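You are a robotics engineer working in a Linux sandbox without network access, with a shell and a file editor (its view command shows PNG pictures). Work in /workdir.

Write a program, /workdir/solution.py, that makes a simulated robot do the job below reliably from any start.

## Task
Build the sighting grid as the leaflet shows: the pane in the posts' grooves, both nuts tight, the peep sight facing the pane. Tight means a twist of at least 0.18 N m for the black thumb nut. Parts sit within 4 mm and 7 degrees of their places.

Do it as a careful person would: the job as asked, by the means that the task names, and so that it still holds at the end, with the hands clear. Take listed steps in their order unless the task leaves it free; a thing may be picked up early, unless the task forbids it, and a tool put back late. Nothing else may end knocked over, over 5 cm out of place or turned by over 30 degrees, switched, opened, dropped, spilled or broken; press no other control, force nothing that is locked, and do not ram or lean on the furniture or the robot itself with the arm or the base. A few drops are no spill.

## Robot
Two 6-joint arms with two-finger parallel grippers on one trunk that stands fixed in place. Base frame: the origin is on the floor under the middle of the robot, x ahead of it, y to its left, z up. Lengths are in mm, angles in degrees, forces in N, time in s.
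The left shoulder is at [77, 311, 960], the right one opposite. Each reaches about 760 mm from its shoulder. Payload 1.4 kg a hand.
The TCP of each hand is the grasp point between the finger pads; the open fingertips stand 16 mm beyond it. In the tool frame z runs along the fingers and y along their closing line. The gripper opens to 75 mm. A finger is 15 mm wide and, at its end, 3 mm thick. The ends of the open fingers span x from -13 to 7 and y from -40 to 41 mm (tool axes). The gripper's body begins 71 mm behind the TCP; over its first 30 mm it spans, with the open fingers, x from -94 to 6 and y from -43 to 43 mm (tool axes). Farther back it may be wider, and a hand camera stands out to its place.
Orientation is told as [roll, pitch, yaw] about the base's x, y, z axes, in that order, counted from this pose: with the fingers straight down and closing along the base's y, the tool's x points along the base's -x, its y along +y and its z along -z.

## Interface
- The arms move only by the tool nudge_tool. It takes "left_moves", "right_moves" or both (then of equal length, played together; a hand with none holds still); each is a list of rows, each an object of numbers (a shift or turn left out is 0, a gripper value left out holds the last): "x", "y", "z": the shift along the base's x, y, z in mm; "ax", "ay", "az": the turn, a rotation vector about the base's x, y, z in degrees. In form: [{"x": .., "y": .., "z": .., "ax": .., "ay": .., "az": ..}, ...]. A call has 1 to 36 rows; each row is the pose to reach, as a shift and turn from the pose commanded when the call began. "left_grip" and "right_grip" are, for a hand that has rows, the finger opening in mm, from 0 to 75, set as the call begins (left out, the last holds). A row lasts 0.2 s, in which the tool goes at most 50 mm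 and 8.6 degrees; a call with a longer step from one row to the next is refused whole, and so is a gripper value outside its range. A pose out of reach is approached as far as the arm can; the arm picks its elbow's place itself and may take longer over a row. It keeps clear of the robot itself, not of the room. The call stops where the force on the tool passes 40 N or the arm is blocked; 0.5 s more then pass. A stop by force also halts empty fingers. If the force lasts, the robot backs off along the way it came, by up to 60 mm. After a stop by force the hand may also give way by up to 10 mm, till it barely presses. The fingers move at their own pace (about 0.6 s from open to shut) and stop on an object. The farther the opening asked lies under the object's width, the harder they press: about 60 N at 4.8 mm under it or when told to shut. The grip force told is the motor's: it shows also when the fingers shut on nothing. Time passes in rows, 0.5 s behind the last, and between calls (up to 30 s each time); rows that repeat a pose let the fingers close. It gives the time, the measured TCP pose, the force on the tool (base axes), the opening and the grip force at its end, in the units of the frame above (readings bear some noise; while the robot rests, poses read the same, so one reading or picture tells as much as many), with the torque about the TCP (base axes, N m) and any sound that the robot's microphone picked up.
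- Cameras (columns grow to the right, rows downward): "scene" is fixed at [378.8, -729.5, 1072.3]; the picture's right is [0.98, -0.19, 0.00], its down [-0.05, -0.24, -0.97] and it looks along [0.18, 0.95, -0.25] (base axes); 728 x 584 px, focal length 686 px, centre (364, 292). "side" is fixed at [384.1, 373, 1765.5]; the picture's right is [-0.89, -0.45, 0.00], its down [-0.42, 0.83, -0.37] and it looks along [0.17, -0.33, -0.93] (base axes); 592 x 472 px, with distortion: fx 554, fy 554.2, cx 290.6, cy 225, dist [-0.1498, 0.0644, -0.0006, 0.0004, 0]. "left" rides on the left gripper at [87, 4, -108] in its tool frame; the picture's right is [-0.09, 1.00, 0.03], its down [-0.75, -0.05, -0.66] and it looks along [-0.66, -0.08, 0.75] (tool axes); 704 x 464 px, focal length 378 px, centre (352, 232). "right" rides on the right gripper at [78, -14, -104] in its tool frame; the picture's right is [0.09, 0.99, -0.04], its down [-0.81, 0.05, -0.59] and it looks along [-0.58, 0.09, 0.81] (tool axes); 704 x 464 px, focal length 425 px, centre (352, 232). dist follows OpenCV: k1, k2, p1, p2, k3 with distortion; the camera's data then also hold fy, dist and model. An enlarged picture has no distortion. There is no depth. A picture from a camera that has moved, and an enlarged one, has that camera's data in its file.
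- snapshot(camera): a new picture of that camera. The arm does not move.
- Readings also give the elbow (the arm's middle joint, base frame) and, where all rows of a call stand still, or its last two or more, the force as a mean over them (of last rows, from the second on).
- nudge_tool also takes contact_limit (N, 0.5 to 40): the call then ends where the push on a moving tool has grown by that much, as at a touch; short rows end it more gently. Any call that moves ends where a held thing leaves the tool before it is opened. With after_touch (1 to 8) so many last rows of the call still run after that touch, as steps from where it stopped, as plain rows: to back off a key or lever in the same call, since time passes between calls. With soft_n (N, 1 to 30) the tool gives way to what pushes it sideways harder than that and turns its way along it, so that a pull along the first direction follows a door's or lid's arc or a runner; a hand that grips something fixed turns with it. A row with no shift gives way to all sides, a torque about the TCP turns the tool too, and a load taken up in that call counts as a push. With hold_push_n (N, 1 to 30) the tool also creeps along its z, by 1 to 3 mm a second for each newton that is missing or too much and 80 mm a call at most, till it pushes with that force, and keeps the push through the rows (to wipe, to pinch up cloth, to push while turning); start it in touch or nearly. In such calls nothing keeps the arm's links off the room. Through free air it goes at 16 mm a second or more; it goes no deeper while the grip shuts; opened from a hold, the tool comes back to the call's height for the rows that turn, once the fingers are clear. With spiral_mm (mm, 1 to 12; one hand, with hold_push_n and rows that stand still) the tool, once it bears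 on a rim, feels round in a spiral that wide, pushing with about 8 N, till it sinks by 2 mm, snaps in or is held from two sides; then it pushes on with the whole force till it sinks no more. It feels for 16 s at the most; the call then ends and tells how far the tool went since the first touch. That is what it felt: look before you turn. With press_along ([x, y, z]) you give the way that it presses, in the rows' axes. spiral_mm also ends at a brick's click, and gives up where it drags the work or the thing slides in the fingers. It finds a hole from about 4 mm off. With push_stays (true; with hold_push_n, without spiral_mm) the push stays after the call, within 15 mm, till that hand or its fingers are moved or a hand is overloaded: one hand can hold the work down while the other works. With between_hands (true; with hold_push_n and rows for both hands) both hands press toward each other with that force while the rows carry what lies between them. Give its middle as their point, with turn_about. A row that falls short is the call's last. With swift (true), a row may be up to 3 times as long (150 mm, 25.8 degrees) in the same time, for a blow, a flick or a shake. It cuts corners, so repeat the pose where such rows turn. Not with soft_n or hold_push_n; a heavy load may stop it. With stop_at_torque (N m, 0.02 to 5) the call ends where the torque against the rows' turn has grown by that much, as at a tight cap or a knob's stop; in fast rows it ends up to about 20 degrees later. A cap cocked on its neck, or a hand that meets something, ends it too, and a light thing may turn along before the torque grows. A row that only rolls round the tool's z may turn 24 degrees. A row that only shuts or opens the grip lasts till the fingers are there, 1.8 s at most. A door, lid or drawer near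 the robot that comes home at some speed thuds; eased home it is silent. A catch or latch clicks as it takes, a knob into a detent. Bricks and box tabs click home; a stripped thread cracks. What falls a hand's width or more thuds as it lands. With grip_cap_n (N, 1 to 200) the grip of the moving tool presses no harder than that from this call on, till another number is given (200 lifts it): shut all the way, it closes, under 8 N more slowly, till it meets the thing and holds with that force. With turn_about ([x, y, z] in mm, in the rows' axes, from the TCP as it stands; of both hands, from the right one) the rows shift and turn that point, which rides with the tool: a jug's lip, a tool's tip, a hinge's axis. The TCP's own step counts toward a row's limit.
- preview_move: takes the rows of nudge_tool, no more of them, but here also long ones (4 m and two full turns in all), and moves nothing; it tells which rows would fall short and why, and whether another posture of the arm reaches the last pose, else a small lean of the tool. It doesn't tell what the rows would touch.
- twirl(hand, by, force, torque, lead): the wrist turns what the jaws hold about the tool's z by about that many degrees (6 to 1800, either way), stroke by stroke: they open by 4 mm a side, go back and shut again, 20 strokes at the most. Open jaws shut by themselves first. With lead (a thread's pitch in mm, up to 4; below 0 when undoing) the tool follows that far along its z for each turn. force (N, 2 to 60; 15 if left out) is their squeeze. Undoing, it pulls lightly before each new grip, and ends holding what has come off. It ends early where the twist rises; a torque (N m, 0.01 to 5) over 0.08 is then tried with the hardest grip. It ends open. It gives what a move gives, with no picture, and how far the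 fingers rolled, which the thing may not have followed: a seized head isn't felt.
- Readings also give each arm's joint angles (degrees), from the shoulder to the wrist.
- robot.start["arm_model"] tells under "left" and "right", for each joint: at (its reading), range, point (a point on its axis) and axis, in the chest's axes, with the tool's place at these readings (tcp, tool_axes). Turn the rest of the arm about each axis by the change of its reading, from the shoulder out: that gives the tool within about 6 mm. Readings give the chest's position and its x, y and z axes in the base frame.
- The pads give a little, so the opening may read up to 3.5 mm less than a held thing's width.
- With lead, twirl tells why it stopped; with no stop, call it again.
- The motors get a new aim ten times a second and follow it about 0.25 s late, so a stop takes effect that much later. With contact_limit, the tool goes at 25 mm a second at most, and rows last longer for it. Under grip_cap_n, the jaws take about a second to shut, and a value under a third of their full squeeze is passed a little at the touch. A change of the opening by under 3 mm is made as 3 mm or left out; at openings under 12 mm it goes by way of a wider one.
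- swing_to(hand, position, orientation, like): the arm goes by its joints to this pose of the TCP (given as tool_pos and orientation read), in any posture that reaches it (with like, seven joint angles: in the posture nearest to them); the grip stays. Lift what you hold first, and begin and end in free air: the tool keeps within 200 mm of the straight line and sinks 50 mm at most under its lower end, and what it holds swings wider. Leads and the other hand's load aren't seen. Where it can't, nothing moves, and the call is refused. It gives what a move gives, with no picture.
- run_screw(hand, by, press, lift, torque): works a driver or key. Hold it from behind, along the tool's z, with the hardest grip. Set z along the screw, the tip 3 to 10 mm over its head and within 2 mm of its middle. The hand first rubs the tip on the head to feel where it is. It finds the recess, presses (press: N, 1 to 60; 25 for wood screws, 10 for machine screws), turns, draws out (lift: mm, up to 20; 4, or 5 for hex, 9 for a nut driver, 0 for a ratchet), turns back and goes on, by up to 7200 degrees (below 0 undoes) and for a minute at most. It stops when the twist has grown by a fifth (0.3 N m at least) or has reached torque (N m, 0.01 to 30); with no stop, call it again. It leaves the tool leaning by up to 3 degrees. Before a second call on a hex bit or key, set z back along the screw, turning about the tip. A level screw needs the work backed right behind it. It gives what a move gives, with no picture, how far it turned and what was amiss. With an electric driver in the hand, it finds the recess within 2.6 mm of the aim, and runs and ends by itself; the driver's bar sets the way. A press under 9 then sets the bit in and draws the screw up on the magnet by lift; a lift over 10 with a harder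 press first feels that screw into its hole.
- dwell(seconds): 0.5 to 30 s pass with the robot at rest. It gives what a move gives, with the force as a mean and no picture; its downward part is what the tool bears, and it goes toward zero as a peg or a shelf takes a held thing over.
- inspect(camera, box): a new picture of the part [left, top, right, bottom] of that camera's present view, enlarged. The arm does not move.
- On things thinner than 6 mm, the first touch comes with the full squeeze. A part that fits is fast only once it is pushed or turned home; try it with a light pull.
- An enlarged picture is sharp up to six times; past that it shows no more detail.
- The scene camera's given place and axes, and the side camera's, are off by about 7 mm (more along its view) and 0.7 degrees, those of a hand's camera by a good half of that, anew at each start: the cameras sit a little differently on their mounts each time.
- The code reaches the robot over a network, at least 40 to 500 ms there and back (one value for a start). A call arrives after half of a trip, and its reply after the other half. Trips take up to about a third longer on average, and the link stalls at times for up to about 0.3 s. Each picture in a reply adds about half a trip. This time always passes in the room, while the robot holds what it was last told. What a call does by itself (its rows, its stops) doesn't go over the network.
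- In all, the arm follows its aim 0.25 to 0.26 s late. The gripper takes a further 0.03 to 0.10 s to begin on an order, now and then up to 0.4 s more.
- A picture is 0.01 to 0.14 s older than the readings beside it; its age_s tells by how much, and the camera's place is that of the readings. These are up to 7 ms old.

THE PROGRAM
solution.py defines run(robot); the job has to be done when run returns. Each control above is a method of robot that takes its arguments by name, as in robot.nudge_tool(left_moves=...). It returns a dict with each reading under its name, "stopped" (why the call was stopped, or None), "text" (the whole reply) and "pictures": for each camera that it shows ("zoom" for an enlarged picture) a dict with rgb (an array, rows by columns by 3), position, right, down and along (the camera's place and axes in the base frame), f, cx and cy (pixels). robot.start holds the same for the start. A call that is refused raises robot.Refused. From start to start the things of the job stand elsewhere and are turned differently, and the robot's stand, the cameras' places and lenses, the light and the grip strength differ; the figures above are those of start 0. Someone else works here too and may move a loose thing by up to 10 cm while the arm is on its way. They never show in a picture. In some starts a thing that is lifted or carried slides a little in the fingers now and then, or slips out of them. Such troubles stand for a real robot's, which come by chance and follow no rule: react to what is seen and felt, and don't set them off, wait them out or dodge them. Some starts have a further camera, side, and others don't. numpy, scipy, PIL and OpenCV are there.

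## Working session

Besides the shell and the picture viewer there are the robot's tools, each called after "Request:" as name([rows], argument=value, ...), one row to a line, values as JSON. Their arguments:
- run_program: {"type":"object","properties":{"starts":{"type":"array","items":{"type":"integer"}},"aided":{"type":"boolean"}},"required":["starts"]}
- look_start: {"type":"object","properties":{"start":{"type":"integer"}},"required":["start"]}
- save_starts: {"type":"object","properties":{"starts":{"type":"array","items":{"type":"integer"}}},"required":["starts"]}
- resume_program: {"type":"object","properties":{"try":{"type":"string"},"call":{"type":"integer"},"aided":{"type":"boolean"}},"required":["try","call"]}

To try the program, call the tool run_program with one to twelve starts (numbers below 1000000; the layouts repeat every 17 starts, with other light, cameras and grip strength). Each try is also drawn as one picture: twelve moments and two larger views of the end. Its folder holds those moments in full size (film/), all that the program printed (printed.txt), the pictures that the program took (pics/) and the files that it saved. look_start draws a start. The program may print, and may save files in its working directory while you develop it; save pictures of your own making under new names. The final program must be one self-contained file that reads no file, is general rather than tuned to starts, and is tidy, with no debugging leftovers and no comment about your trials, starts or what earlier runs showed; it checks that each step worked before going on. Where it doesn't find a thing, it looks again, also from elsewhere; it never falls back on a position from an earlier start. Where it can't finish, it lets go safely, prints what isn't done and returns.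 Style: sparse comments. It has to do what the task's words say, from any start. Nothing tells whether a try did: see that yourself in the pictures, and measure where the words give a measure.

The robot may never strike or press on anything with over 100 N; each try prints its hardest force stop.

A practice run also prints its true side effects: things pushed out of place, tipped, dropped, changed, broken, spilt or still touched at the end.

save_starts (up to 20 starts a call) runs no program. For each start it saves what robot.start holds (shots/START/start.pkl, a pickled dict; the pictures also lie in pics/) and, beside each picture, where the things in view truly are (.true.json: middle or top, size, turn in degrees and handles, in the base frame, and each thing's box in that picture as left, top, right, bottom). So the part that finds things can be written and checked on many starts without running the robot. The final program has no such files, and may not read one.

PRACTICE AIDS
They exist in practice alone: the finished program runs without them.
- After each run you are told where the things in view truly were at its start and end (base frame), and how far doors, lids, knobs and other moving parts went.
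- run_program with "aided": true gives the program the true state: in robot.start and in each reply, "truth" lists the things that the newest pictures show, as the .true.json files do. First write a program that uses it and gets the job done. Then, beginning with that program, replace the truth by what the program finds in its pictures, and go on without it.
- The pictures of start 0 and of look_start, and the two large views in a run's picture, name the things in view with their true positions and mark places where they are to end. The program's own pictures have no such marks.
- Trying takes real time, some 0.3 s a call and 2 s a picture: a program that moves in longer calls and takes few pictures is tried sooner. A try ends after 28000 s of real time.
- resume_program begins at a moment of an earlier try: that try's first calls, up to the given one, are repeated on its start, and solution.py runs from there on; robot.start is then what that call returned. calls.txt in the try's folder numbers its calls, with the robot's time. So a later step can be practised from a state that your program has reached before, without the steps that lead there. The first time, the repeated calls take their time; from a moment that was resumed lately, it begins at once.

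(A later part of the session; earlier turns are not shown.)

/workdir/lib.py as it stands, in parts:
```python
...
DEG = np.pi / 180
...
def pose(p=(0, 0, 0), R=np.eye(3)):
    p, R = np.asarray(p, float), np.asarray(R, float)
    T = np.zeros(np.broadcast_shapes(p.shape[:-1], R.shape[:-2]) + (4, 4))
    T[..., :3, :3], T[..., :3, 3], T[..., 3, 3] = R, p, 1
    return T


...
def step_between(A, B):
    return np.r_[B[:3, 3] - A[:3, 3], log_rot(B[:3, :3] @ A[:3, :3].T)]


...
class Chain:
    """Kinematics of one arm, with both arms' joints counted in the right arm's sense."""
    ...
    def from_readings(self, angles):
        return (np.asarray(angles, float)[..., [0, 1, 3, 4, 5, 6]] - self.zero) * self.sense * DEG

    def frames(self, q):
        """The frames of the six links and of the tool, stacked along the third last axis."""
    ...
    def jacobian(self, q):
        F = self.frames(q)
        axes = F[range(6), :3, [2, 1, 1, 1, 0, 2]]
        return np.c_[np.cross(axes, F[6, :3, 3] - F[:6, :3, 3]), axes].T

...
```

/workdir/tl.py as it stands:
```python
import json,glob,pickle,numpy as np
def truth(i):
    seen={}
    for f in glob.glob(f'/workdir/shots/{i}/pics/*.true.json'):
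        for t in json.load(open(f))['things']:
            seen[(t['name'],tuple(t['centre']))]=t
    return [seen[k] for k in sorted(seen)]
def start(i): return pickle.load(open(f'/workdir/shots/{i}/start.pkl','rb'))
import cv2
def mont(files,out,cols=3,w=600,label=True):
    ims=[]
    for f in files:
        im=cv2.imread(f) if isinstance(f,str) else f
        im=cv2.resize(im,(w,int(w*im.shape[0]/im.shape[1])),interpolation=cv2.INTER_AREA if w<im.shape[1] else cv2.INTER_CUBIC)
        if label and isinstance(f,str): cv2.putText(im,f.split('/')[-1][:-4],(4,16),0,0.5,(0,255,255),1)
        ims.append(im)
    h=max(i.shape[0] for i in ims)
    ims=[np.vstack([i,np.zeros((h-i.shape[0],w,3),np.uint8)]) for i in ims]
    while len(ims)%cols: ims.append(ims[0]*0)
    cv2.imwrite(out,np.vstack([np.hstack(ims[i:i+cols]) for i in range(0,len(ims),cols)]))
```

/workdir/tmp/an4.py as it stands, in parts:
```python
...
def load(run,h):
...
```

```bash
cd /workdir && cat src/*.py
```

```text
"""Builds the sighting grid: posts, pane, top rail, thumb nuts, sight stem and peep sight.

Lengths are in mm and angles in radians. Poses are 4 x 4 matrices in the base frame.
"""
import functools
import itertools

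import cv2
import numpy as np
from scipy import ndimage
from scipy.spatial import ConvexHull
from scipy.spatial.transform import Rotation

DEG = np.pi / 180
UP = np.array([0.0, 0.0, 1.0])


def rot(axis, angle):
    """Rotation matrices about a coordinate axis, for one angle or an array of them."""
    angle = np.asarray(angle, float)
    i, j = (axis + 1) % 3, (axis + 2) % 3
    R = np.zeros(angle.shape + (3, 3))
    R[..., axis, axis] = 1
    R[..., i, i] = R[..., j, j] = np.cos(angle)
    R[..., j, i] = np.sin(angle)
    R[..., i, j] = -np.sin(angle)
    return R


def pose(p=(0, 0, 0), R=np.eye(3)):
    p, R = np.asarray(p, float), np.asarray(R, float)
    T = np.zeros(np.broadcast_shapes(p.shape[:-1], R.shape[:-2]) + (4, 4))
    T[..., :3, :3], T[..., :3, 3], T[..., 3, 3] = R, p, 1
    return T


def upright(x, y, z, yaw=0.0):
    return pose((x, y, z), rot(2, yaw))


def inv(T):
    Rt = np.swapaxes(T[..., :3, :3], -1, -2)
    return pose(-(Rt @ T[..., :3, 3:])[..., 0], Rt)


def apply(T, points):
    return points @ np.swapaxes(T[..., :3, :3], -1, -2) + T[..., None, :3, 3]


def at(T, point):
    return T[..., :3, :3] @ np.asarray(point, float) + T[..., :3, 3]


def exp_rot(v):
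    return cv2.Rodrigues(np.asarray(v, float))[0]


def log_rot(R):
    return Rotation.from_matrix(R).as_rotvec()


def moved(T, step):
    """T shifted by step[:3] and turned about its own origin by step[3:], in the outer frame."""
    return pose(T[:3, 3] + step[:3], exp_rot(step[3:]) @ T[:3, :3])


def step_between(A, B):
    return np.r_[B[:3, 3] - A[:3, 3], log_rot(B[:3, :3] @ A[:3, :3].T)]


def shifted(T, shift):
    return pose(T[..., :3, 3] + shift, T[..., :3, :3])


def yaw_of(T):
    return np.arctan2(T[..., 1, 0], T[..., 0, 0])


def tilt_of(T):
    return np.arccos(np.clip(T[..., 2, 2], -1, 1))


def wrap(angle, period=2 * np.pi):
    return (angle + period / 2) % period - period / 2


def norm(v):
    return np.linalg.norm(v, axis=-1)


def unit(v):
    return v / np.maximum(norm(v), 1e-9)[..., None]
class Chain:
    """Kinematics of one arm, with both arms' joints counted in the right arm's sense."""

    def __init__(self, start, side):
        model = start["arm_model"][side]
        joints = [0, 1, 3, 4, 5, 6]
        mirror = 1 if side == "right" else -1
        self.sense = np.array([mirror, 1, 1, 1, mirror, mirror])
        self.zero = np.array([0, 0, 0, 0, 90, 0])
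        point, axis = np.array(model["point"])[joints], np.array(model["axis"])[joints]
        ends = self.from_readings(np.array(model["range"]).T)
        self.low, self.high = ends.min(0), ends.max(0)
        wrist = point[4] + axis[4] * ((point[5] - point[4]) @ axis[4])
        upper, fore = point[2] - point[1], point[3] - point[2]
        self.root = np.round(np.r_[point[0, :2], point[1, 2]] + start["chest position"])
        self.offset = norm(point[1, :2] - point[0, :2])
        self.upper, self.fore, self.link = norm(upper), norm(fore), norm(wrist - point[3])
        self.bend = self.from_readings(model["at"])[2] - np.arccos(unit(upper) @ unit(fore))
        self.tool = np.array(model["tool_axes"]) @ (model["tcp"] - wrist)

    def from_readings(self, angles):
        return (np.asarray(angles, float)[..., [0, 1, 3, 4, 5, 6]] - self.zero) * self.sense * DEG

    def frames(self, q):
        """The frames of the six links and of the tool, stacked along the third last axis."""
        q = np.asarray(q, float)
        steps = [pose(self.root, rot(2, q[..., 0])),
                 pose((self.offset, 0, 0), rot(1, q[..., 1])),
                 pose((0, 0, self.upper), rot(1, q[..., 2] - self.bend)),
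                 pose((0, 0, self.fore), rot(1, q[..., 3] + self.bend)),
                 pose((0, 0, self.link), rot(0, q[..., 4])),
                 pose((0, 0, 0), rot(2, q[..., 5])),
                 pose(self.tool)]
        return np.stack(list(itertools.accumulate(steps, np.matmul)), axis=-3)

    def forward(self, q):
        return self.frames(q)[..., 6, :, :]

    def jacobian(self, q):
        F = self.frames(q)
        axes = F[range(6), :3, [2, 1, 1, 1, 0, 2]]
        return np.c_[np.cross(axes, F[6, :3, 3] - F[:6, :3, 3]), axes].T

    def inverse(self, T):
        """Joint angles for tool poses, and the angle they leave to the nearest limit."""
        R = T[..., :3, :3]
        wrist = T[..., :3, 3] - R @ self.tool - self.root
        turn = np.arctan2(wrist[..., 1], wrist[..., 0])
        L = rot(2, -turn) @ R
        pitch = np.arctan2(L[..., 0, 2], L[..., 2, 2]) % (2 * np.pi)
        lean = -np.arcsin(np.clip(L[..., 1, 2], -1, 1))
        roll = np.arctan2(L[..., 1, 0], L[..., 1, 1])
        out = norm(wrist[..., :2]) - self.offset - self.link * np.sin(pitch)
        up = wrist[..., 2] - self.link * np.cos(pitch)
        cos = (out ** 2 + up ** 2 - self.upper ** 2 - self.fore ** 2) / (2 * self.upper * self.fore)
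        elbow = np.arccos(np.clip(cos, -1, 1))
        shoulder = np.arctan2(out, up) - np.arctan2(self.fore * np.sin(elbow), self.upper + self.fore * np.cos(elbow))
        q = np.stack([turn, shoulder, elbow + self.bend, pitch - shoulder - elbow - self.bend, lean, roll], -1)
        room = np.minimum(q - self.low, self.high - q).min(-1)
        return q, np.minimum(room, np.where(cos < 1, elbow, 1 - cos) - 12 * DEG)
def square(w, d=None, x=0.0, y=0.0):
    return np.array([[1, -1], [1, 1], [-1, 1], [-1, -1]]) * [w / 2, (d or w) / 2] + [x, y]


def circle(diameter, x=0.0, y=0.0, sides=24):
    a = np.arange(sides) * 2 * np.pi / sides
    return np.c_[np.cos(a), np.sin(a)] * diameter / 2 * (1 + (np.pi / sides) ** 2 / 3) + [x, y]


class Solid:
    """The convex hull of some corners."""

    def __init__(self, corners):
        self.corners = np.asarray(corners, float)
        self.planes = np.unique(ConvexHull(self.corners).equations.round(6), axis=0)

    def blocks(self, eye, points, margin):
        """Whether it lies between the eye and each point."""
        normal, offset = self.planes[:, :3], self.planes[:, 3] - margin
        a, b = normal @ eye + offset, points @ normal.T + offset
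        t = a / np.where(np.abs(a - b) < 1e-9, 1e-9, a - b)
        enter = np.where((a > 0) & (b <= 0), t, 0).max(1)
        leave = np.where((a <= 0) & (b > 0), t, 1).min(1)
        return (enter < leave) & ~((a > 0) & (b > 0)).any(1)


class Shape:
    """A part as solids, and as points along the edges that a camera can see."""

    SPACING = 0.8

    def __init__(self, colour, period=2 * np.pi):
        self.colour, self.period = colour, period
        self.solids = []
        self.edges = np.zeros((0, 17))

    def add(self, outline, low, high, T=np.eye(4), taper=(1, 1), solid=True, drawn=True, plain=False):
        """A prism. A plain one shows only its contour."""
        middle = outline.mean(0)
        rings = [apply(T, np.c_[middle + (outline - middle) * s, np.full(len(outline), z)])
                 for s, z in zip(taper, (low, high))]
        if solid:
            self.solids.append(Solid(np.vstack(rings)))
        sides = unit(np.cross(np.roll(rings[0], -1, 0) - rings[0], rings[1] - rings[0]))
        for i in range(len(outline) if drawn else 0):
            j = (i + 1) % len(outline)
            self.line(rings[0][i], rings[0][j], sides[i], -T[:3, 2], plain)
            self.line(rings[1][i], rings[1][j], sides[i], T[:3, 2], plain)
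            if np.cross(sides[i], sides[j]) @ T[:3, 2] > 0:
                self.line(rings[0][j], rings[1][j], sides[i], sides[j], plain or len(outline) > 12)
        return self

    def hole(self, outline, z, T=np.eye(4), dark=1):
        """The rim of an opening, dark inside (1), outside (-1) or neither (0)."""
        ring = apply(T, np.c_[outline, np.full(len(outline), z)])
        for a, b in zip(ring, np.roll(ring, -1, 0)):
            self.line(a, b, T[:3, 2], T[:3, 2], False, dark * unit(np.cross(T[:3, 2], b - a)))
        return self

    def line(self, a, b, face1, face2, plain, dark=(0, 0, 0)):
        n = max(1, round(norm(b - a) / self.SPACING))
        points = a + (b - a) * ((np.arange(n) + 0.5) / n)[:, None]
        rest = np.r_[unit(b - a), face1, face2, dark, plain, norm(b - a) / n]
        self.edges = np.vstack([self.edges, np.c_[points, np.tile(rest, (n, 1))]])

    def corners(self):
        return np.vstack([s.corners for s in self.solids])

    def middle(self):
        return (self.corners.min(0) + self.corners.max(0)) / 2

    def radius(self):
        return norm(self.corners - self.middle).max()
class Picture:
    """A picture without distortion, with the camera's pose as the robot tells it."""

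    BINS = 8

    def __init__(self, camera, data):
        self.camera = camera
        self.f, self.centre = data["f"], np.array([data["cx"], data["cy"]]) - 0.5
        self.rgb = np.ascontiguousarray(data["rgb"])
        if "dist" in data:
            given, wanted = (np.array([[self.f, 0, self.centre[0]], [0, fy, self.centre[1]], [0, 0, 1]])
                             for fy in (data["fy"], self.f))
            self.rgb = cv2.undistort(self.rgb, given, np.asarray(data["dist"], float), None, wanted)
        self.size = np.array(self.rgb.shape[1::-1])
        u, _, v = np.linalg.svd(np.c_[data["right"], data["down"], data["along"]])
        self.told = pose(data["position"], u @ v)

    def project(self, points):
        """Pixels of points that are given in the camera's frame."""
        return self.centre + self.f * points[..., :2] / np.maximum(points[..., 2:], 1.0)

    def holds(self, pixels, margin=0):
        return ((pixels >= margin) & (pixels <= self.size - 1 - margin)).all(-1)

    def smooth(self):
        return cv2.GaussianBlur(np.float32(255 * (np.arange(256) / 255) ** 0.75)[self.rgb], (0, 0), 0.8)

    def edge_distance(self):
        """For each direction of an edge's normal, the distance to the nearest such edge."""
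        soft = cv2.GaussianBlur(self.smooth, (0, 0), 0.7)
        dx, dy = (cv2.Sobel(soft, cv2.CV_32F, i, 1 - i) for i in (1, 0))
        xx, yy, xy = (np.einsum("ijk,ijk->ij", a, b) for a, b in ((dx, dx), (dy, dy), (dx, dy)))
        angle, strength = np.arctan2(2 * xy, xx - yy) / 2, np.sqrt(xx + yy)
        edges = cv2.Canny(np.int16(strength * np.cos(angle)), np.int16(strength * np.sin(angle)), 45, 70, L2gradient=True) > 0
        sector = np.where(edges, np.floor(angle / np.pi * self.BINS) % self.BINS, -1).astype(np.int8)
        return np.stack([cv2.distanceTransform(np.uint8((sector != k) & (sector != (k - 1) % self.BINS)), cv2.DIST_L2, 3)
                         for k in range(self.BINS)])

    def edge_score(self, pixels, normals, reach):
        """Near 1 for pixels that lie on an edge of their direction, 0 beyond reach of one."""
        sector = np.round(np.arctan2(normals[..., 1], normals[..., 0]) / np.pi * self.BINS).astype(int) % self.BINS
        u, v = np.moveaxis(np.clip(pixels + 0.5, 0, self.size - 1).astype(int), -1, 0)
        return np.where(self.holds(pixels), np.maximum(1 - self.edge_distance[sector, v, u] / reach, 0), 0.2)


class Outline:
    """The edges of one part where a picture should show them."""

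    def __init__(self, picture, eye, shape, T, blockers, gap=5.0):
        self.picture = picture
        e = shape.edges
        M = inv(eye) @ T
        points = apply(M, e[:, :3])
        to_eye = unit(inv(M)[:3, 3] - e[:, :3])
        face1, face2 = (to_eye * e[:, 6:9]).sum(1), (to_eye * e[:, 9:12]).sum(1)
        contour = face1 * face2 <= 0
        pixels = picture.project(points)
        length = norm(picture.project(points + 0.1 * e[:, 3:6] @ M[:3, :3].T) - pixels) * 10 * e[:, 16]
        keep = contour | ((np.minimum(face1, face2) > 0.12) & (e[:, 15] == 0))
        keep &= (points[:, 2] > 20) & picture.holds(pixels, 4)
        gap = np.clip(length[keep].sum() / 60, 2.0, max(gap, length[keep].sum() / 400))
        keep &= np.arange(len(e)) * 0.618034 % 1 < length / gap
        index = np.flatnonzero(keep)
        for other, B, margin in blockers:
            if len(index):
                local_eye, local = at(inv(B), eye[:3, 3]), apply(inv(B) @ T, e[index, :3])
                if norm(np.cross(unit(local - local_eye), other.middle - local_eye)).min() < other.radius + 5:
                    index = index[~np.any([s.blocks(local_eye, local, margin) for s in other.solids], 0)]
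        self.points, self.tangents = e[index, :3], e[index, 3:6]
        self.dark = e[index, 12:15]
        if shape.colour == "black":
            self.dark = self.dark - contour[index, None] * np.where((face1 > 0)[index, None], e[index, 9:12], e[index, 6:9]) * 0
        self.place(eye, T)

    def __len__(self):
        return len(self.points)

    def place(self, eye, T):
        """Sets the pixels, their normals, and how they move with a step of the part."""
        lever = self.points @ T[:3, :3].T
        points = (lever + T[:3, 3] - eye[:3, 3]) @ eye[:3, :3]
        self.pixels = self.picture.project(points)
        depth = np.maximum(points[:, 2:], 1.0)
        slide = (eye[:3, :2].T - (points[:, :2] / depth)[:, :, None] * eye[:3, 2]) * (self.picture.f / depth)[:, :, None]
        self.flow = np.concatenate([slide, np.cross(lever[:, None], slide)], 2)
        along = unit(np.einsum("nij,nj->ni", slide, self.tangents @ T[:3, :3].T))
        self.normals = np.c_[-along[:, 1], along[:, 0]]
        self.rows = np.einsum("ni,nij->nj", self.normals, self.flow)
        self.polarity = np.sign((self.rows[:, :3] * (self.dark @ T[:3, :3].T)).sum(1))

    def search(self, reach):
        """Finds the steps in colour along each normal."""
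        self.offsets = np.arange(-reach - 2, reach + 3, dtype=float)
        across = self.pixels[:, None] + self.offsets[:, None] * self.normals[:, None]
        along = np.c_[self.normals[:, 1], -self.normals[:, 0]][:, None]
        profile = np.mean([cv2.remap(self.picture.smooth, np.float32(across + k * along), None, cv2.INTER_LINEAR,
                                     borderMode=cv2.BORDER_REPLICATE) for k in (-1.5, 0, 1.5)], 0)
        slope = (profile[:, 2:] - profile[:, :-2]) / 2
        size = norm(slope)
        before, here, after = size[:, :-2], size[:, 1:-1], size[:, 2:]
        peak = (here >= before) & (here > after) & (slope[:, 1:-1].sum(2) * self.polarity[:, None] <= 0)
        self.strength = peak * np.clip((here - 2.5) / 12, 0, 1) * np.sqrt(here / (here.max(1, keepdims=True) + 1e-6))
        self.offsets = self.offsets[2:-2] + peak * (before - after) / np.minimum(2 * (before + after - 2 * here), -1e-6)
        self.origin = self.pixels

    def match(self, width):
        """For each point, the way to the likeliest step and how well that fits."""
        way = self.offsets - ((self.pixels - self.origin) * self.normals).sum(1)[:, None]
        weight = self.strength / (1 + (way / width) ** 2) ** 2
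        best = np.arange(len(way)), weight.argmax(1)
        return way[best], weight[best]


def best_shift(picture, pixels, normals, flow, rng):
    """The mix of the modes in flow (each one standard deviation) that lays the pixels best on edges."""
    pick = rng.permutation(len(pixels))[:120]
    pixels, normals, flow = pixels[pick], normals[pick], flow[pick]
    _, size, modes = np.linalg.svd(flow.reshape(-1, flow.shape[2]), full_matrices=False)
    size = size[:6] / np.sqrt(len(pixels))
    flow = (flow @ modes[:len(size)].T).reshape(-1, len(size)).astype(np.float32)
    tries = rng.normal(size=(int(np.clip(8 * size[0] * size[1], 300, 5000)), len(size))) * 1.3
    tries[0] = 0
    reach = np.clip(size[0] / 2.5, 3, 12)
    while True:
        score = picture.edge_score(pixels + (tries @ flow.T).reshape(len(tries), -1, 2), normals, reach).mean(1)
        order = np.argsort(0.004 * (tries ** 2).sum(1) - score)
        if reach <= 2.0:
            return tries[order[0]] @ modes[:len(size)], score[order[0]]
        spread = np.minimum(0.3 * reach / np.maximum(size, 1e-6), 0.6)
        best = tries[order[:12]]
        tries = np.vstack([best, np.repeat(best, 30, 0) + rng.normal(size=(360, len(size))) * spread])
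        reach *= 0.72
```

```bash
cd /workdir && cat exp/raw.py exp/dims.py tmp/ba.py tmp/an4.py
```

```text
import pickle
class Raw:
    def __init__(s, robot, side):
        s.robot, s.side = robot, side
        s.ch = Chain(robot.start, side); s.log=[]
        s.read(robot.start); s.cmd = s.T.copy()
    def read(s, r):
        s.r = r
        s.T = pose(r[s.side+'_tool_pos'], Rotation.from_euler('xyz', r[s.side+'_orientation'], degrees=True).as_matrix() @ np.diag([-1., 1, -1]))
        s.q = s.ch.inverse(s.T)[0]
    @property
    def qc(s): return s.ch.inverse(s.cmd)[0]
    def play(s, qs, **k):
        qs = list(qs)
        while qs:
            part, qs = qs[:36], qs[36:]
            rows = []
            for q in part:
                d = step_between(s.cmd, s.ch.forward(q))
                rows.append(dict(zip(('x','y','z','ax','ay','az'), map(float, np.r_[d[:3], d[3:]/DEG]))))
            r = s.robot.nudge_tool(**{s.side+'_moves': rows}, **k)
            s.cmd = s.ch.forward(part[-1]); s.read(r)
            s.log.append((np.array(part), {a:b for a,b in r.items() if a!='pictures'}))
            if r['stopped']: print('STOP', r['text'][:600])
    def goto(s, q, **k):
        q0 = s.qc; n = 1
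        while True:
            qs = np.linspace(q0, q, n+1); F = s.ch.forward(qs)
            d = np.array([step_between(a, b) for a, b in zip(F, F[1:])])
            if norm(d[:, :3]).max() < 40 and norm(d[:, 3:]).max() < 8*DEG: break
            n += 1
        s.play(qs[1:], **k)
DOWN = np.diag([-1., 1, -1])
DIM=dict(bw=200,bd=150,bh=22,sx=73,sy=48,sw=17,ty=-52,tw=13,
 pw=24,ph=110,gw=5,gd=6,ten=16,tl=16,st=29,sd=6,
 gl=134,gh=108,gt=3,gs=9,gb=7,rl=176,rw=24,rh=15,rx=73,rd=7.5,
 nd=26,nh=16,nc=5,ncd=16,nb=6.5,aw=12,ah=14,mw=18,mh=44,cw=8,ch=53,ew=18,eh=17,ed=28,et=4,ez=30,
 hw=56,hl=176,hh=21,kw=60,kl=156,kh=24)
def make(d):
    d=type('D',(),d)
    ON_EDGE=pose(R=rot(0,np.pi/2)); S={}
    S['base']=Shape('brown').add(square(d.bw,d.bd),0,d.bh).hole(square(d.sw,x=d.sx,y=d.sy),d.bh).hole(square(d.sw,x=-d.sx,y=d.sy),d.bh).hole(square(d.tw,y=d.ty),d.bh)
    h=d.pw/2; g=d.gw/2; r=h-d.gd; top=d.tl+d.ph
    S['post']=(Shape('wood').add(np.array([[h,-h],[h,-g],[r,-g],[r,g],[h,g],[h,h],[-h,h],[-h,-h]]),d.tl,top).add(square(d.ten),0,d.tl).add(circle(d.sd),top,top+d.st,plain=True))
    S['pane']=Shape('black',np.pi).add(square(d.gl,d.gt),0,d.gh,plain=True,solid=False)
    S['rail']=Shape('wood',np.pi).add(square(d.rl,d.rw),0,d.rh).hole(circle(d.rd,d.rx),d.rh).hole(circle(d.rd,-d.rx),d.rh)
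    S['nut']=Shape('black',0).add(circle(d.nd),d.nc,d.nh).add(circle(d.ncd),0,d.nc,plain=True).hole(circle(d.nb),d.nh)
    S['stem']=Shape('wood',np.pi/2).add(square(d.aw),0,d.ah).add(square(d.mw),d.ah,d.mh).add(square(d.cw),d.mh,d.ch)
    S['peep']=Shape('brass',np.pi).add(square(d.ew),0,d.eh).add(circle(d.ed,y=d.ez),-d.et/2,d.et/2,ON_EDGE)
    S['holder']=Shape('white',np.pi).add(square(d.hw,d.hl),0,d.hh)
    S['stand']=Shape('white',np.pi).add(square(d.kw,d.kl),0,d.kh)
    return S
KIND={'grid frame base':'base','grooved post':'post','grid pane':'pane','top rail':'rail','sight stem':'stem','peep sight':'peep','black thumb nut':'nut','post holder':'holder','pane holder':'stand'}
from lib import *; from tl import *
import sys,time
exec(open('exp/dims.py').read())
np.set_printoptions(precision=2,suppress=True,linewidth=200)
rng=np.random.default_rng(0)
def fingers(op):
    S=Shape('black'); h=op/2
    for s in(1,-1):
        S.solids.append(Solid([(x,s*(h+y),z) for x,z,t in((7,16,3),(-5,16,3),(7,-54,23),(7,-70,23),(-97,-70,23),(-70,-54,23)) for y in(0,t)]))
    S.add(square(104,80,-44),-88,-60,drawn=False); return S
def draw(p,eye,S,objs,bl):
    im=p.rgb[...,::-1].copy()
    for k,T in objs:
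        for u,v in Outline(p,eye,S[k],T,bl).pixels: cv2.circle(im,(int(u*16),int(v*16)),12,(255,0,255),-1,16,4)
    return im
def rel(T,eye):
    d=T[:3,3]-eye[:3,3]; A=-np.eye(6); A[:3,3:]=np.cross(np.eye(3),d); return A
def solve(run,sid,S):
    D=pickle.load(open(f'runs/{run}/data.pkl','rb'))
    objs=[[KIND[t['name']],upright(*t['centre'][:2],t['foot_top_z'][0],t['yaw']*DEG)] for t in truth(sid) if t['name'] in KIND]
    o0=[o[1].copy() for o in objs]
    P=[Picture(c,d) for c,l,d in D['pics']]; eyes=[p.told.copy() for p in P]; F=fingers(75); mounts=[]
    for (c,l,d),p in zip(D['pics'],P):
        if l is None: mounts.append(None); continue
        r=l[1]; T=pose(r[c+'_tool_pos'],Rotation.from_euler('xyz',r[c+'_orientation'],degrees=True).as_matrix()@np.diag([-1.,1,-1])); mounts.append(inv(p.told)@T)
    def blockers(i): return [(S[k],T,-0.15) for k,T in objs if S[k].solids]+([(F,eyes[i]@mounts[i],4)] if mounts[i] is not None else [])
    for i,p in enumerate(P):
      for rnd in (1,.3):
        O=[(Outline(p,eyes[i],S[k],T,blockers(i)),T) for k,T in objs]; O=[o for o in O if len(o[0])]
        sd=np.r_[[5]*3,[(2.5 if mounts[i] is not None else .5)*DEG]*3]*rnd
        z,sc=best_shift(p,np.vstack([o.pixels for o,T in O]),np.vstack([o.normals for o,T in O]),np.vstack([o.flow@rel(T,eyes[i])*sd for o,T in O]),rng)
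        eyes[i]=moved(eyes[i],z*sd)
      if mounts[i] is None:
          for j in range(i+1,len(P)):
              if P[j].camera==p.camera: eyes[j]=eyes[i].copy()
      print(round(sc,2),end=' '); del p.edge_distance
    n=6*(len(P)+len(objs))
    for w in (3,2,1.5,1,.8,.8):
        H=np.zeros((n,n)); g=np.zeros(n); R=[]
        for i,p in enumerate(P):
            a=np.arange(6)+6*i; W=1/np.r_[[20]*3,[5*DEG]*3]**2; H[a,a]+=W; g[a]+=W*step_between(eyes[i],p.told)
            bl=blockers(i)
            for j,(k,T) in enumerate(objs):
                o=Outline(p,eyes[i],S[k],T,bl)
                if len(o)<5: continue
                o.search(6); r,wt=o.match(w); J=np.c_[o.rows@rel(T,eyes[i]),o.rows]; b=np.r_[a,np.arange(6)+6*(len(P)+j)]
                H[np.ix_(b,b)]+=J.T@(J*wt[:,None]); g[b]+=J.T@(wt*r); R.append(np.c_[r,wt])
        for j,(k,T) in enumerate(objs):
            a=np.arange(6)+6*(len(P)+j); t=2 if k in('post','pane') else .02; W=1/np.r_[[1 if t>1 else .4]*2,.4,t*DEG,t*DEG,.4*DEG]**2; H[a,a]+=W; g[a]+=W*step_between(T,o0[j])
        dx=np.linalg.solve(H,g).reshape(-1,6); R=np.vstack(R)
        eyes[:]=[moved(e,d) for e,d in zip(eyes,dx)]
        for o,d in zip(objs,dx[len(P):]): o[1]=moved(o[1],d)
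    print('\nrms',np.sqrt((R[:,0]**2*R[:,1]).sum()/R[:,1].sum()),R[:,1].mean())
    for (k,T),T0 in zip(objs,o0): print(k,step_between(T0,T)/[1,1,1,DEG,DEG,DEG])
    pickle.dump((eyes,objs),open(f'tmp/{run}.pkl','wb'))
    return P,eyes,objs,blockers
if __name__=='__main__':
    S=make(DIM); t=time.time()
    P,eyes,objs,bl=solve('008_start13',13,S); print(time.time()-t)
    mont([draw(P[i],eyes[i],S,objs,bl(i)) for i in(2,4,6,31)],'tmp/a.png',2,728)
from lib import *; from tl import *
from scipy.optimize import least_squares
np.set_printoptions(precision=2,suppress=True,linewidth=200)
U=np.array([1,1,1,DEG,DEG,DEG])
def grav(ch,q):
    F=ch.frames(q); ax=F[range(6),:3,[2,1,1,1,0,2]]
    m=[(1,1.5,(0,0,132)),(2,1.0,(0,0,125)),(3,.47,(-50,0,60)),(4,.37,(0,0,0)),(5,.7,(0,0,80))]
    t=np.zeros(6)
    for k,w,c in m:
        for j in range(k+1): t[j]+=np.cross(at(F[k],c)-F[j,:3,3],[0,0,-9.81*w])@ax[j]/1000
    return t
def load(run,h):
    D=pickle.load(open(f'runs/{run}/data.pkl','rb')); eyes,objs=pickle.load(open(f'tmp/{run}.pkl','rb'))
    ch=Chain(D['start'],h); L=[]
    for (c,l,d),e in zip(D['pics'],eyes):
        if c!=h: continue
        r=l[1]; T=pose(r[c+'_tool_pos'],Rotation.from_euler('xyz',r[c+'_orientation'],degrees=True).as_matrix()@np.diag([-1.,1,-1]))
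        told=Picture(c,d).told; L.append([T,told,e,l[0][-1]])
    M=np.array([inv(l[0])@l[1] for l in L]); M=pose(M[:,:3,3].mean(0),Rotation.from_matrix(M[:,:3,:3]).mean().as_matrix())
    Q=np.array([ch.inverse(l[1]@inv(M))[0] for l in L]); E=np.array([l[2] for l in L]); C=np.array([l[3] for l in L])-Q
    return ch,M,Q,E,C
def fit(ch,M,Q,E,C,use,show=False):
    G=np.array([grav(ch,q) for q in Q])
    blocks=dict(mount=[3,3,3,.4,.4,.4],off=[3]*6,grav=[0,.2,.2,1,1,0],play=[.5]*6,root=[1,1,1,.1,.1,.1],tool=[5,5,5,3,3,3],gain=[2]*6,sg=[0,.5,.5,.5,.5,0],quad=[1]*6)
    def res(x):
        v={k:np.zeros(6) for k in blocks}
        for i,k in enumerate(use): v[k]=x[6*i:6*i+6]*blocks[k]
        q=Q+DEG*(v['off']+v['grav']*G+v['play']*np.tanh(C/DEG/.2)+v['gain']*(Q-Q.mean(0))+v['sg']*np.tanh(G/.05)+v['quad']*(Q-Q.mean(0))**2)
        I=np.eye(4); R0=pose(ch.root)
        T=R0@moved(I,v['root']*U)@inv(R0)@ch.forward(q)@moved(I,v['tool']*U)
        r=np.array([step_between(a,b) for a,b in zip(T,E@inv(M@moved(I,v['mount']*U)))])/U
        return r,v
    s=least_squares(lambda x:np.r_[(res(x)[0]/[.5,.5,.5,.1,.1,.1]).ravel(),x],np.zeros(6*len(use)),loss='soft_l1',f_scale=2)
    r,v=res(s.x); print(use,np.sqrt((r**2).mean(0)))
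    if show:
        for k in use: print('     ',k,v[k])
    return r
if __name__=='__main__':
  for run in('008_start1','008_start13'):
    for h in('left','right'):
        ch,M,Q,E,C=d=load(run,h)
        r=np.array([step_between(a,b) for a,b in zip(ch.forward(Q),E@inv(M))])/U
        print(run,h,'raw mean',r.mean(0),'sd',r.std(0))
        b=['mount','off','root']
        fit(*d,b); fit(*d,b+['grav']); fit(*d,b+['grav','play']);fit(*d,b+['grav','gain']); fit(*d,b+['grav','play','gain','sg','tool'],True)
```

View /workdir/start0/pics/000_scene.png

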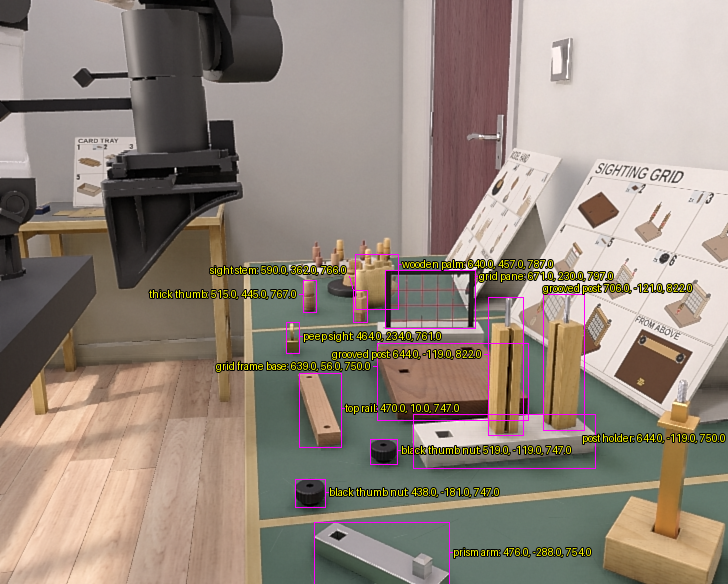

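```bash
cd /workdir && ls runs runs/008_start13 runs/008_start13/pics | head -100; cat exp/e2.py exp/e5.py; cat shots/1/pics/*side*.true.json | head -c 3000
```

```text
runs:
002_start4
003_start5
007_start1
008_start1
008_start13
009_start3
010_start13
011_start13
012_start13

runs/008_start13:
calls.txt
data.pkl
film
film.png
pics
printed.txt
solution.py

runs/008_start13/pics:
000_left.json
000_left.png
000_right.json
000_right.png
000_scene.json
000_scene.png
000_side.json
000_side.png
006_scene.json
006_scene.png
007_zoom.json
007_zoom.png
008_zoom.json
008_zoom.png
009_side.json
009_side.png
010_zoom.json
010_zoom.png
011_zoom.json
011_zoom.png
015_left.json
015_left.png
018_left.json
018_left.png
023_left.json
023_left.png
026_left.json
026_left.png
030_left.json
030_left.png
033_left.json
033_left.png
037_left.json
037_left.png
040_left.json
040_left.png
044_left.json
044_left.png
048_left.json
048_left.png
051_left.json
051_left.png
055_left.json
055_left.png
058_left.json
058_left.png
062_left.json
062_left.png
066_left.json
066_left.png
069_left.json
069_left.png
073_left.json
073_left.png
077_left.json
077_left.png
081_left.json
081_left.png
084_left.json
084_left.png
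088_left.json
088_left.png
092_left.json
092_left.png
097_right.json
097_right.png
101_right.json
101_right.png
104_right.json
104_right.png
108_right.json
108_right.png
111_right.json
111_right.png
115_right.json
115_right.png
119_right.json
119_right.png
122_right.json
def run(robot):
    rng = np.random.default_rng(1)
    A = {h: Raw(robot, h) for h in ('left', 'right')}
    B = np.array([t for t in robot.start['truth'] if t['name']=='grid frame base'][0]['centre'])
    pics = []
    def park(a):
        sg = 1 if a.side=='left' else -1
        a.goto(np.array([sg*35, 6, 90, 84, 0, 0])*DEG)
    for a in A.values():
        a.goto(a.ch.inverse(shifted(a.T, (0,0,max(0,1000-a.T[2,3]))))[0]); park(a)
    for c in ('scene', 'side'):
        pics.append((c, None, robot.snapshot(camera=c)['pictures'][c]))
        p = robot.start['pictures'][c]; d = B-p['position']; z = d@p['along']
        u, v = p['cx']+p['f']*(d@p['right'])/z, p['cy']+p['f']*(d@p['down'])/z
        for w in (130, 300):
            h = w*p['f']/z
            pics.append((c, None, robot.inspect(camera=c, box=[int(x) for x in (u-h, v-.8*h, u+h, v+.8*h)])['pictures']['zoom']))
    for h, a in A.items():
        n = 0
        while n < 22:
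            R = rot(2, rng.uniform(-110,110)*DEG) @ rot(1, rng.uniform(-35, 20)*DEG) @ rot(0, rng.uniform(-25,25)*DEG) @ DOWN
            T = pose((rng.uniform(230, 520), B[1]+rng.uniform(-250,250), rng.uniform(945, 1040)), R)
            q, room = a.ch.inverse(T)
            d = at(inv(T), B) - (83, 0, -106)
            al = np.array([-.62, 0, .78]); dn = np.array([-.78, 0, -.62])
            if room < 4*DEG or d@al < 0 or abs(d[1]/(d@al)) > .15 or not -.45 < d@dn/(d@al) < .15: continue
            if a.ch.forward(np.linspace(a.qc, q, 20))[:, 2, 3].min() < 940: continue
            n += 1
            a.goto(q); a.play([q]*2)
            pics.append((h, a.log[-1], robot.snapshot(camera=h)['pictures'][h]))
        park(a)
    pickle.dump(dict(start=robot.start, pics=pics, log={h: a.log for h, a in A.items()}), open('data.pkl', 'wb'))
def run(robot):
    np.set_printoptions(precision=2,suppress=True,linewidth=250,floatmode='fixed')
    a = Raw(robot, 'right'); out = []
    q0 = a.ch.inverse(pose((430, -60, 930), rot(2, .5)@rot(1, -15*DEG)@DOWN))[0]
    a.goto(q0); a.play([q0]*4)
    D = np.array([.4, 1.4, .9, .9, .9, .85])*DEG
    for back in (0.4, -0.6):
      for s in (np.array([1,1,-1,1,1,1]), -np.array([1,1,-1,1,1,1])):
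        R = []
        a.play([a.q+s*.4*D]*3); a.play([a.q+s*.4*D]*3)
        for A in np.arange(1.0, 2.5, .08)+(0 if back > 0 else .4):
            q = a.q.copy(); A = A*np.array([1, .85, 1, 1.2, 1.2, 1.5])
            try: a.play([q+s*A*D, q+s*.4*D, q+s*.4*D] if back > 0 else [q+s*back*D, q+s*A*D, q+s*back*D, q+s*.4*D, q+s*.4*D])
            except robot.Refused: break
            R.append((a.q-q)*s/DEG*100)
        print(back, s); print(np.array(R).T.round().astype(int))

{"time_s": 0.0, "things": [{"name": "grid frame base", "centre": [432.0, 0.0, 746.0], "size": [200.0, 150.0, 22.0], "yaw": -97.0, "tilt": 0, "foot_top_z": [735.0, 757.0], "box": [298, 241, 398, 343]}, {"name": "grooved post", "centre": [365.0, 156.0, 818.0], "size": [24.0, 24.0, 155.0], "yaw": 165.0, "tilt": 0, "foot_top_z": [740.0, 895.0]}, {"name": "grooved post", "centre": [427.0, 152.0, 818.0], "size": [24.0, 24.0, 155.0], "yaw": 9.0, "tilt": 0, "foot_top_z": [740.0, 895.0], "box": [385, 228, 407, 254]}, {"name": "grid pane", "centre": [448.0, -192.0, 793.0], "size": [134.0, 3.0, 108.0], "yaw": -16.0, "tilt": 2, "foot_top_z": [739.0, 847.0], "box": [265, 322, 292, 381]}, {"name": "top rail", "centre": [263.0, -72.0, 743.0], "size": [176.0, 24.0, 15.0], "yaw": -90.0, "tilt": 0, "foot_top_z": [735.0, 750.0], "box": [282, 226, 303, 246]}, {"name": "sight stem", "centre": [257.0, 134.0, 762.0], "size": [18.0, 18.0, 53.0], "yaw": 79.0, "tilt": 0, "foot_top_z": [735.0, 788.0], "box": [333, 188, 343, 199]}, {"name": "peep sight", "centre": [230.0, 59.0, 757.0], "size": [28.0, 18.0, 44.0], "yaw": -57.0, "tilt": 0, "foot_top_z": [735.0, 779.0], "box": [301, 199, 311, 212]}, {"name": "black thumb nut", "centre": [342.0, -300.0, 743.0], "size": [26.0, 26.0, 16.0], "yaw": 54.0, "tilt": 0, "foot_top_z": [735.0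, 751.0], "box": [206, 338, 218, 350]}, {"name": "black thumb nut", "centre": [228.0, -233.0, 743.0], "size": [26.0, 26.0, 16.0], "yaw": -17.0, "tilt": 0, "foot_top_z": [735.0, 751.0], "box": [198, 279, 211, 292]}, {"name": "post holder", "centre": [427.0, 152.0, 746.0], "size": [56.0, 176.0, 21.0], "yaw": -93.0, "tilt": 0, "foot_top_z": [735.0, 756.0], "box": [371, 237, 426, 285]}, {"name": "pane holder", "centre": [448.0, -190.0, 747.0], "size": [60.0, 156.0, 24.0], "yaw": -106.0, "tilt": 0, "foot_top_z": [735.0, 759.0], "box": [254, 313, 306, 389]}, {"name": "wooden palm", "centre": [454.0, 304.0, 783.0], "size": [102.0, 33.0, 95.0], "yaw": -126.0, "tilt": 0, "foot_top_z": [735.0, 830.0], "box": [430, 204, 474, 223]}, {"name": "thick thumb", "centre": [280.0, 362.0, 763.0], "size": [23.0, 23.0, 56.0], "yaw": -73.0, "tilt": 0, "foot_top_z": [735.0, 791.0], "box": [413, 135, 425, 150]}, {"name": "brass column", "centre": [451.0, -377.0, 812.0], "size": [24.0, 24.0, 142.0], "yaw": -85.0, "tilt": 0, "foot_top_z": [741.0, 883.0], "box": [198, 401, 219, 418]}, {"name": "prism arm", "centre": [257.0, -380.0, 750.0], "size": [107.0, 26.0, 29.0], "yaw": -130.0, "tilt": 0, "foot_top_z": [735.0, 764.0], "box": [137, 330, 186, 344]}, {"name": "column holder", "centre": [451.0, -377.0, 749.0], "size": [70.0, 70.0, 28.0], "yaw": -85.0, "tilt": 0, "foot_top_z": [735.0, 763.0], "box": [191, 383, 238, 430]}]}
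```

```bash
cd /workdir && python3 - <<'E'
from tl import *
import glob
f=sorted(glob.glob('runs/008_start13/pics/*.png'))
print(len(f))
mont([f[4],f[7],f[11],f[14],f[34],f[40]],'tmp/a.png',2,704)
E
```

```text
54
```

View /workdir/tmp/a.png

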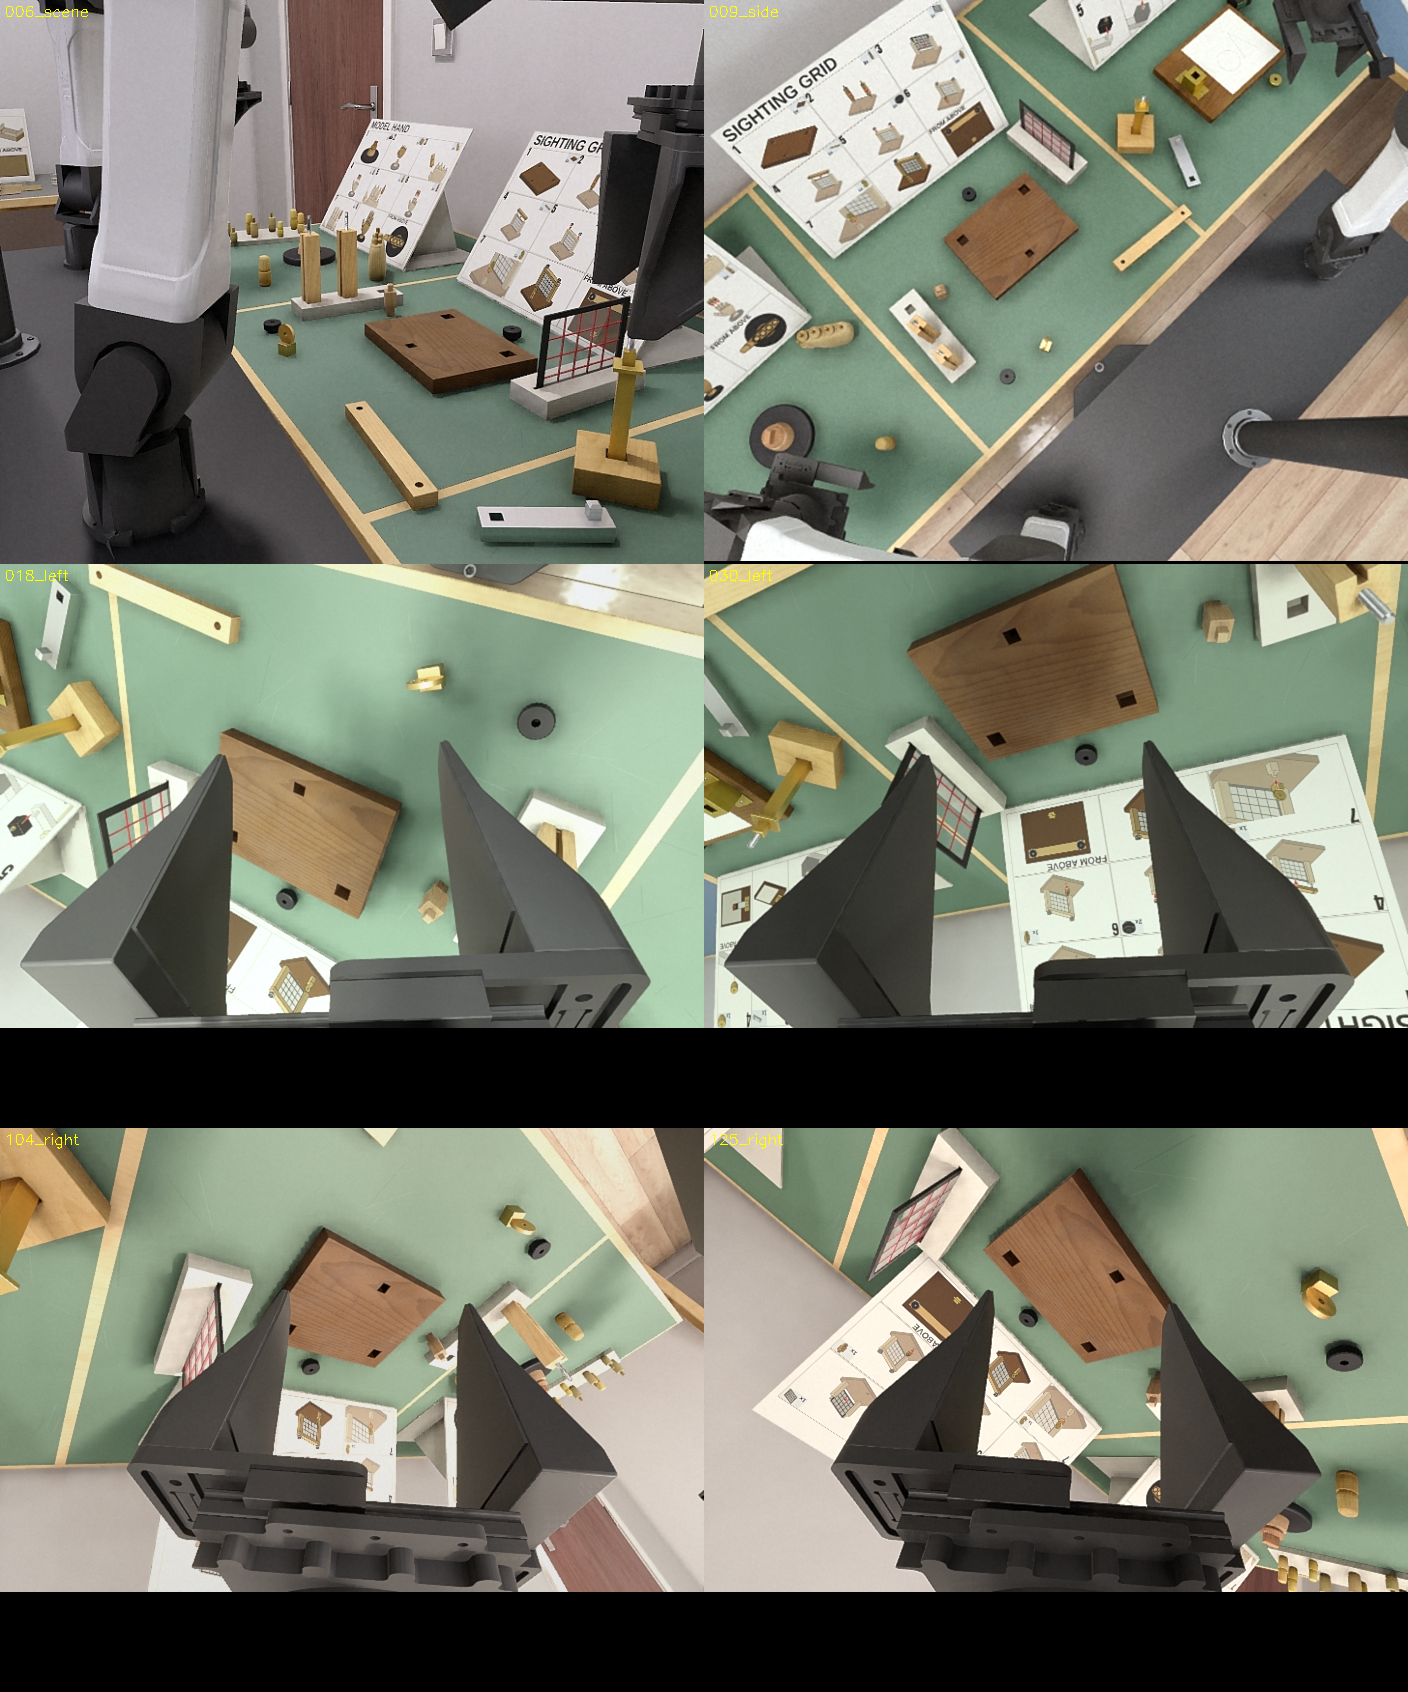

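```bash
cd /workdir && cat > tmp/an8.py <<'E'
from lib import *; from tl import *
np.set_printoptions(precision=3,suppress=True,linewidth=200)
D=pickle.load(open('runs/008_start13/data.pkl','rb'))
for h in ('left','right'):
    ch=Chain(D['start'],h); print(ch.low/DEG,ch.high/DEG,ch.root,ch.offset,ch.upper,ch.fore,ch.link,ch.bend/DEG,ch.tool)
    R=[]
    for qs,r in D['log'][h]:
        T=pose(r[h+'_tool_pos'],Rotation.from_euler('xyz',r[h+'_orientation'],degrees=True).as_matrix()@np.diag([-1.,1,-1]))
        q0=ch.from_readings(r[h+'_joint angles']); F=ch.frames(q0); J=ch.jacobian(q0)
        Je=np.zeros((3,6)); Je[:,:2]=np.cross(J[3:,:2].T,F[2,:3,3]-F[:2,:3,3]).T
        A=np.vstack([np.eye(6)/DEG,J[:3],J[3:]/DEG,Je]); s=step_between(F[6],T)
        b=np.r_[np.zeros(6),s[:3],s[3:]/DEG,r[h+'_elbow']-F[2,:3,3]]
        w=1/np.r_[[.03]*6,[.07]*3,[.05]*3,[.05]*3]
        x=np.linalg.lstsq(A*w[:,None],b*w,rcond=None)[0]; R.append(b-A@x)
    print(np.mean(R,0)); print(np.std(R,0))
print(D['log']['right'][3][1]['text'])
E
python3 - < tmp/an8.py; cat runs/012_start13/printed.txt | head -40
```

```text
[-173.  -88.    2.  -88.  -88. -118.] [148. 118. 175.  88.  88. 118.] [ 60. 300. 960.] 20.052929960482093 263.9758511682461 252.30047562380858 73.92918338928538 13.745907269046029 [ 43.985  -0.009 166.347]
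[-0.007  0.012 -0.003 -0.023 -0.     0.001 -0.023  0.012  0.021 -0.     0.002 -0.004 -0.029 -0.025  0.024]
[0.037 0.042 0.038 0.033 0.041 0.013 0.069 0.089 0.071 0.04  0.048 0.036 0.186 0.196 0.341]
[-148.  -88.    2.  -88.  -88. -118.] [173. 118. 175.  88.  88. 118.] [  60. -300.  960.] 20.017242567346788 264.04334871380496 252.26844828475873 73.93843945520405 13.737855239810848 [ 43.999   0.031 166.305]
[-0.01   0.013 -0.017 -0.001 -0.014 -0.001  0.024 -0.021 -0.018  0.001  0.003 -0.016 -0.038  0.043  0.064]
[0.034 0.052 0.06  0.044 0.034 0.014 0.085 0.085 0.11  0.051 0.044 0.039 0.149 0.195 0.26 ]
clock: 107.0
left_tool_pos: [273.6, 447.9, 1012.7]
left_orientation: [-0.7, -0.1, 34.2]
left_ft_force: [4.4, 3.2, 1.8]
left_mean force: [4.66, 3.89, 2.62]
left_ft_torque: [0.01, -0.03, -0.07]
left_opening: 75.1
left_gripper_force: 0.0
left_joint angles: [-35.0, 7.2, 0.0, 89.4, 83.3, 89.3, -0.8]
left_elbow: [104.0, 331.1, 1222.0]
right_tool_pos: [300.9, -145.3, 1016.1]
right_orientation: [23.1, -8.5, -10.3]
right_ft_force: [4.7, 0.7, 3.6]
right_mean force: [4.8, 0.99, 3.48]
right_ft_torque: [-0.13, 0.01, 0.05]
right_opening: 75.1
right_gripper_force: 0.0
right_joint angles: [19.1, -6.7, 0.0, 105.5, 62.3, 74.0, 30.3]
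right_elbow: [50.1, -302.9, 1222.0]
right joints allow a turn about the tool's z of: [90.0, -160.0]
chest position: [0.0, 0.0, 959.9]
chest axes: [[1.0, 0.0, 0.0], [0.0, 1.0, 0.0], [0.0, 0.0, 1.0]]
0.4 [ 1  1 -1  1  1  1]
[[  2   1   2  -1   4   0   6   5   3   0   1   6   5   1  -3   1  16  12  17]
 [-10   9   2  -7   1  -1  -6  13  -4  14  19  32  17  31  34  40  37  47  47]
 [-18  13   3  -9  -3   1  -4  10  -6   7  18  20   2  24  10  25  17  24  34]
 [  3  25   3  -1  28  14  15  32   3  39  45  45  32  53  45  56  47  54  61]
 [  2  11  15   5  22  13  27  32  32  33  33  32  32  41  29  37  58  55  68]
 [ 12  12  21  19  24  20  35  26  52  41  42  47  46  53  59  53  58  65  90]]
0.4 [-1 -1  1 -1 -1 -1]
[[  2   4   0  -2   3  -2   0   0  -1  -5   4   2   0   2   3   1   2  -1  -1]
 [  4   7  -3  -4  -5   0   5  -4  11 -12   5   1   0   3   1  -3   7   1  20]
 [  8  20  12  29   7   2  57  28  36  35  48  72  42  35  28  43  47  66  80]
 [  6  17   8  15   8   4  36  19  32  22  32  42  42  41  36  35  47  54  67]
 [  1  11   5   6  14   2  16  18  15  19  29  42  36  35  36  38  36  50  48]
 [ 12  14  20  17  23  18  20  39  49  35  54  62  50  53  63  61  63  79  79]]
-0.6 [ 1  1 -1  1  1  1]
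[[ -2   0   2  -2   4   2  -3   3   2   2  -2   7  11   8  10  10   2   8  15]
 [  5  -2   4  -8  -3   5  -4   4  -5   5   3  -5   4   4  34  21  55  20  26]
 [  7  -4  16 -16  -1   7  -7   8 -10   7   4   1   3  -6  29  18  48   7  20]
 [  4   1  14  12  15   6   1  19  14   9  18  27  11  26  52  44  56  42  39]
 [ 12  22  22   0  12  23  22  23  43  32  32  42  44  60  46  47  64  64  65]
 [ 18  20  22  18  34  32  27  44  53  32  49  57  62  59  72  62  74  71  68]]
-0.6 [-1 -1  1 -1 -1 -1]
[[  7   1   1  -3   3  -1   0   0  -2  -1  -6   2   4  -1   3  -1   5   3   7]
 [ -8   0   9  -6   0   7   0   4 -10  -1  -3  10   6  -4  -6  -6  22  15   4]
 [ -2   0  59  36   0   9  12  23  72  60  34  58  96  75  50  50 127 113  99]
 [  9   3  34  26  10  17  21  29  43  41  29  59  63  52  49  39  80  81  67]
 [  0   0   5   5  20   8  20  30  20  26  34  30  37  36  33  43  54  52  52]
 [ 17  21  22  17  34  20  31  31  49  50  45  43  65  70  74  80  86  94  98]]
```

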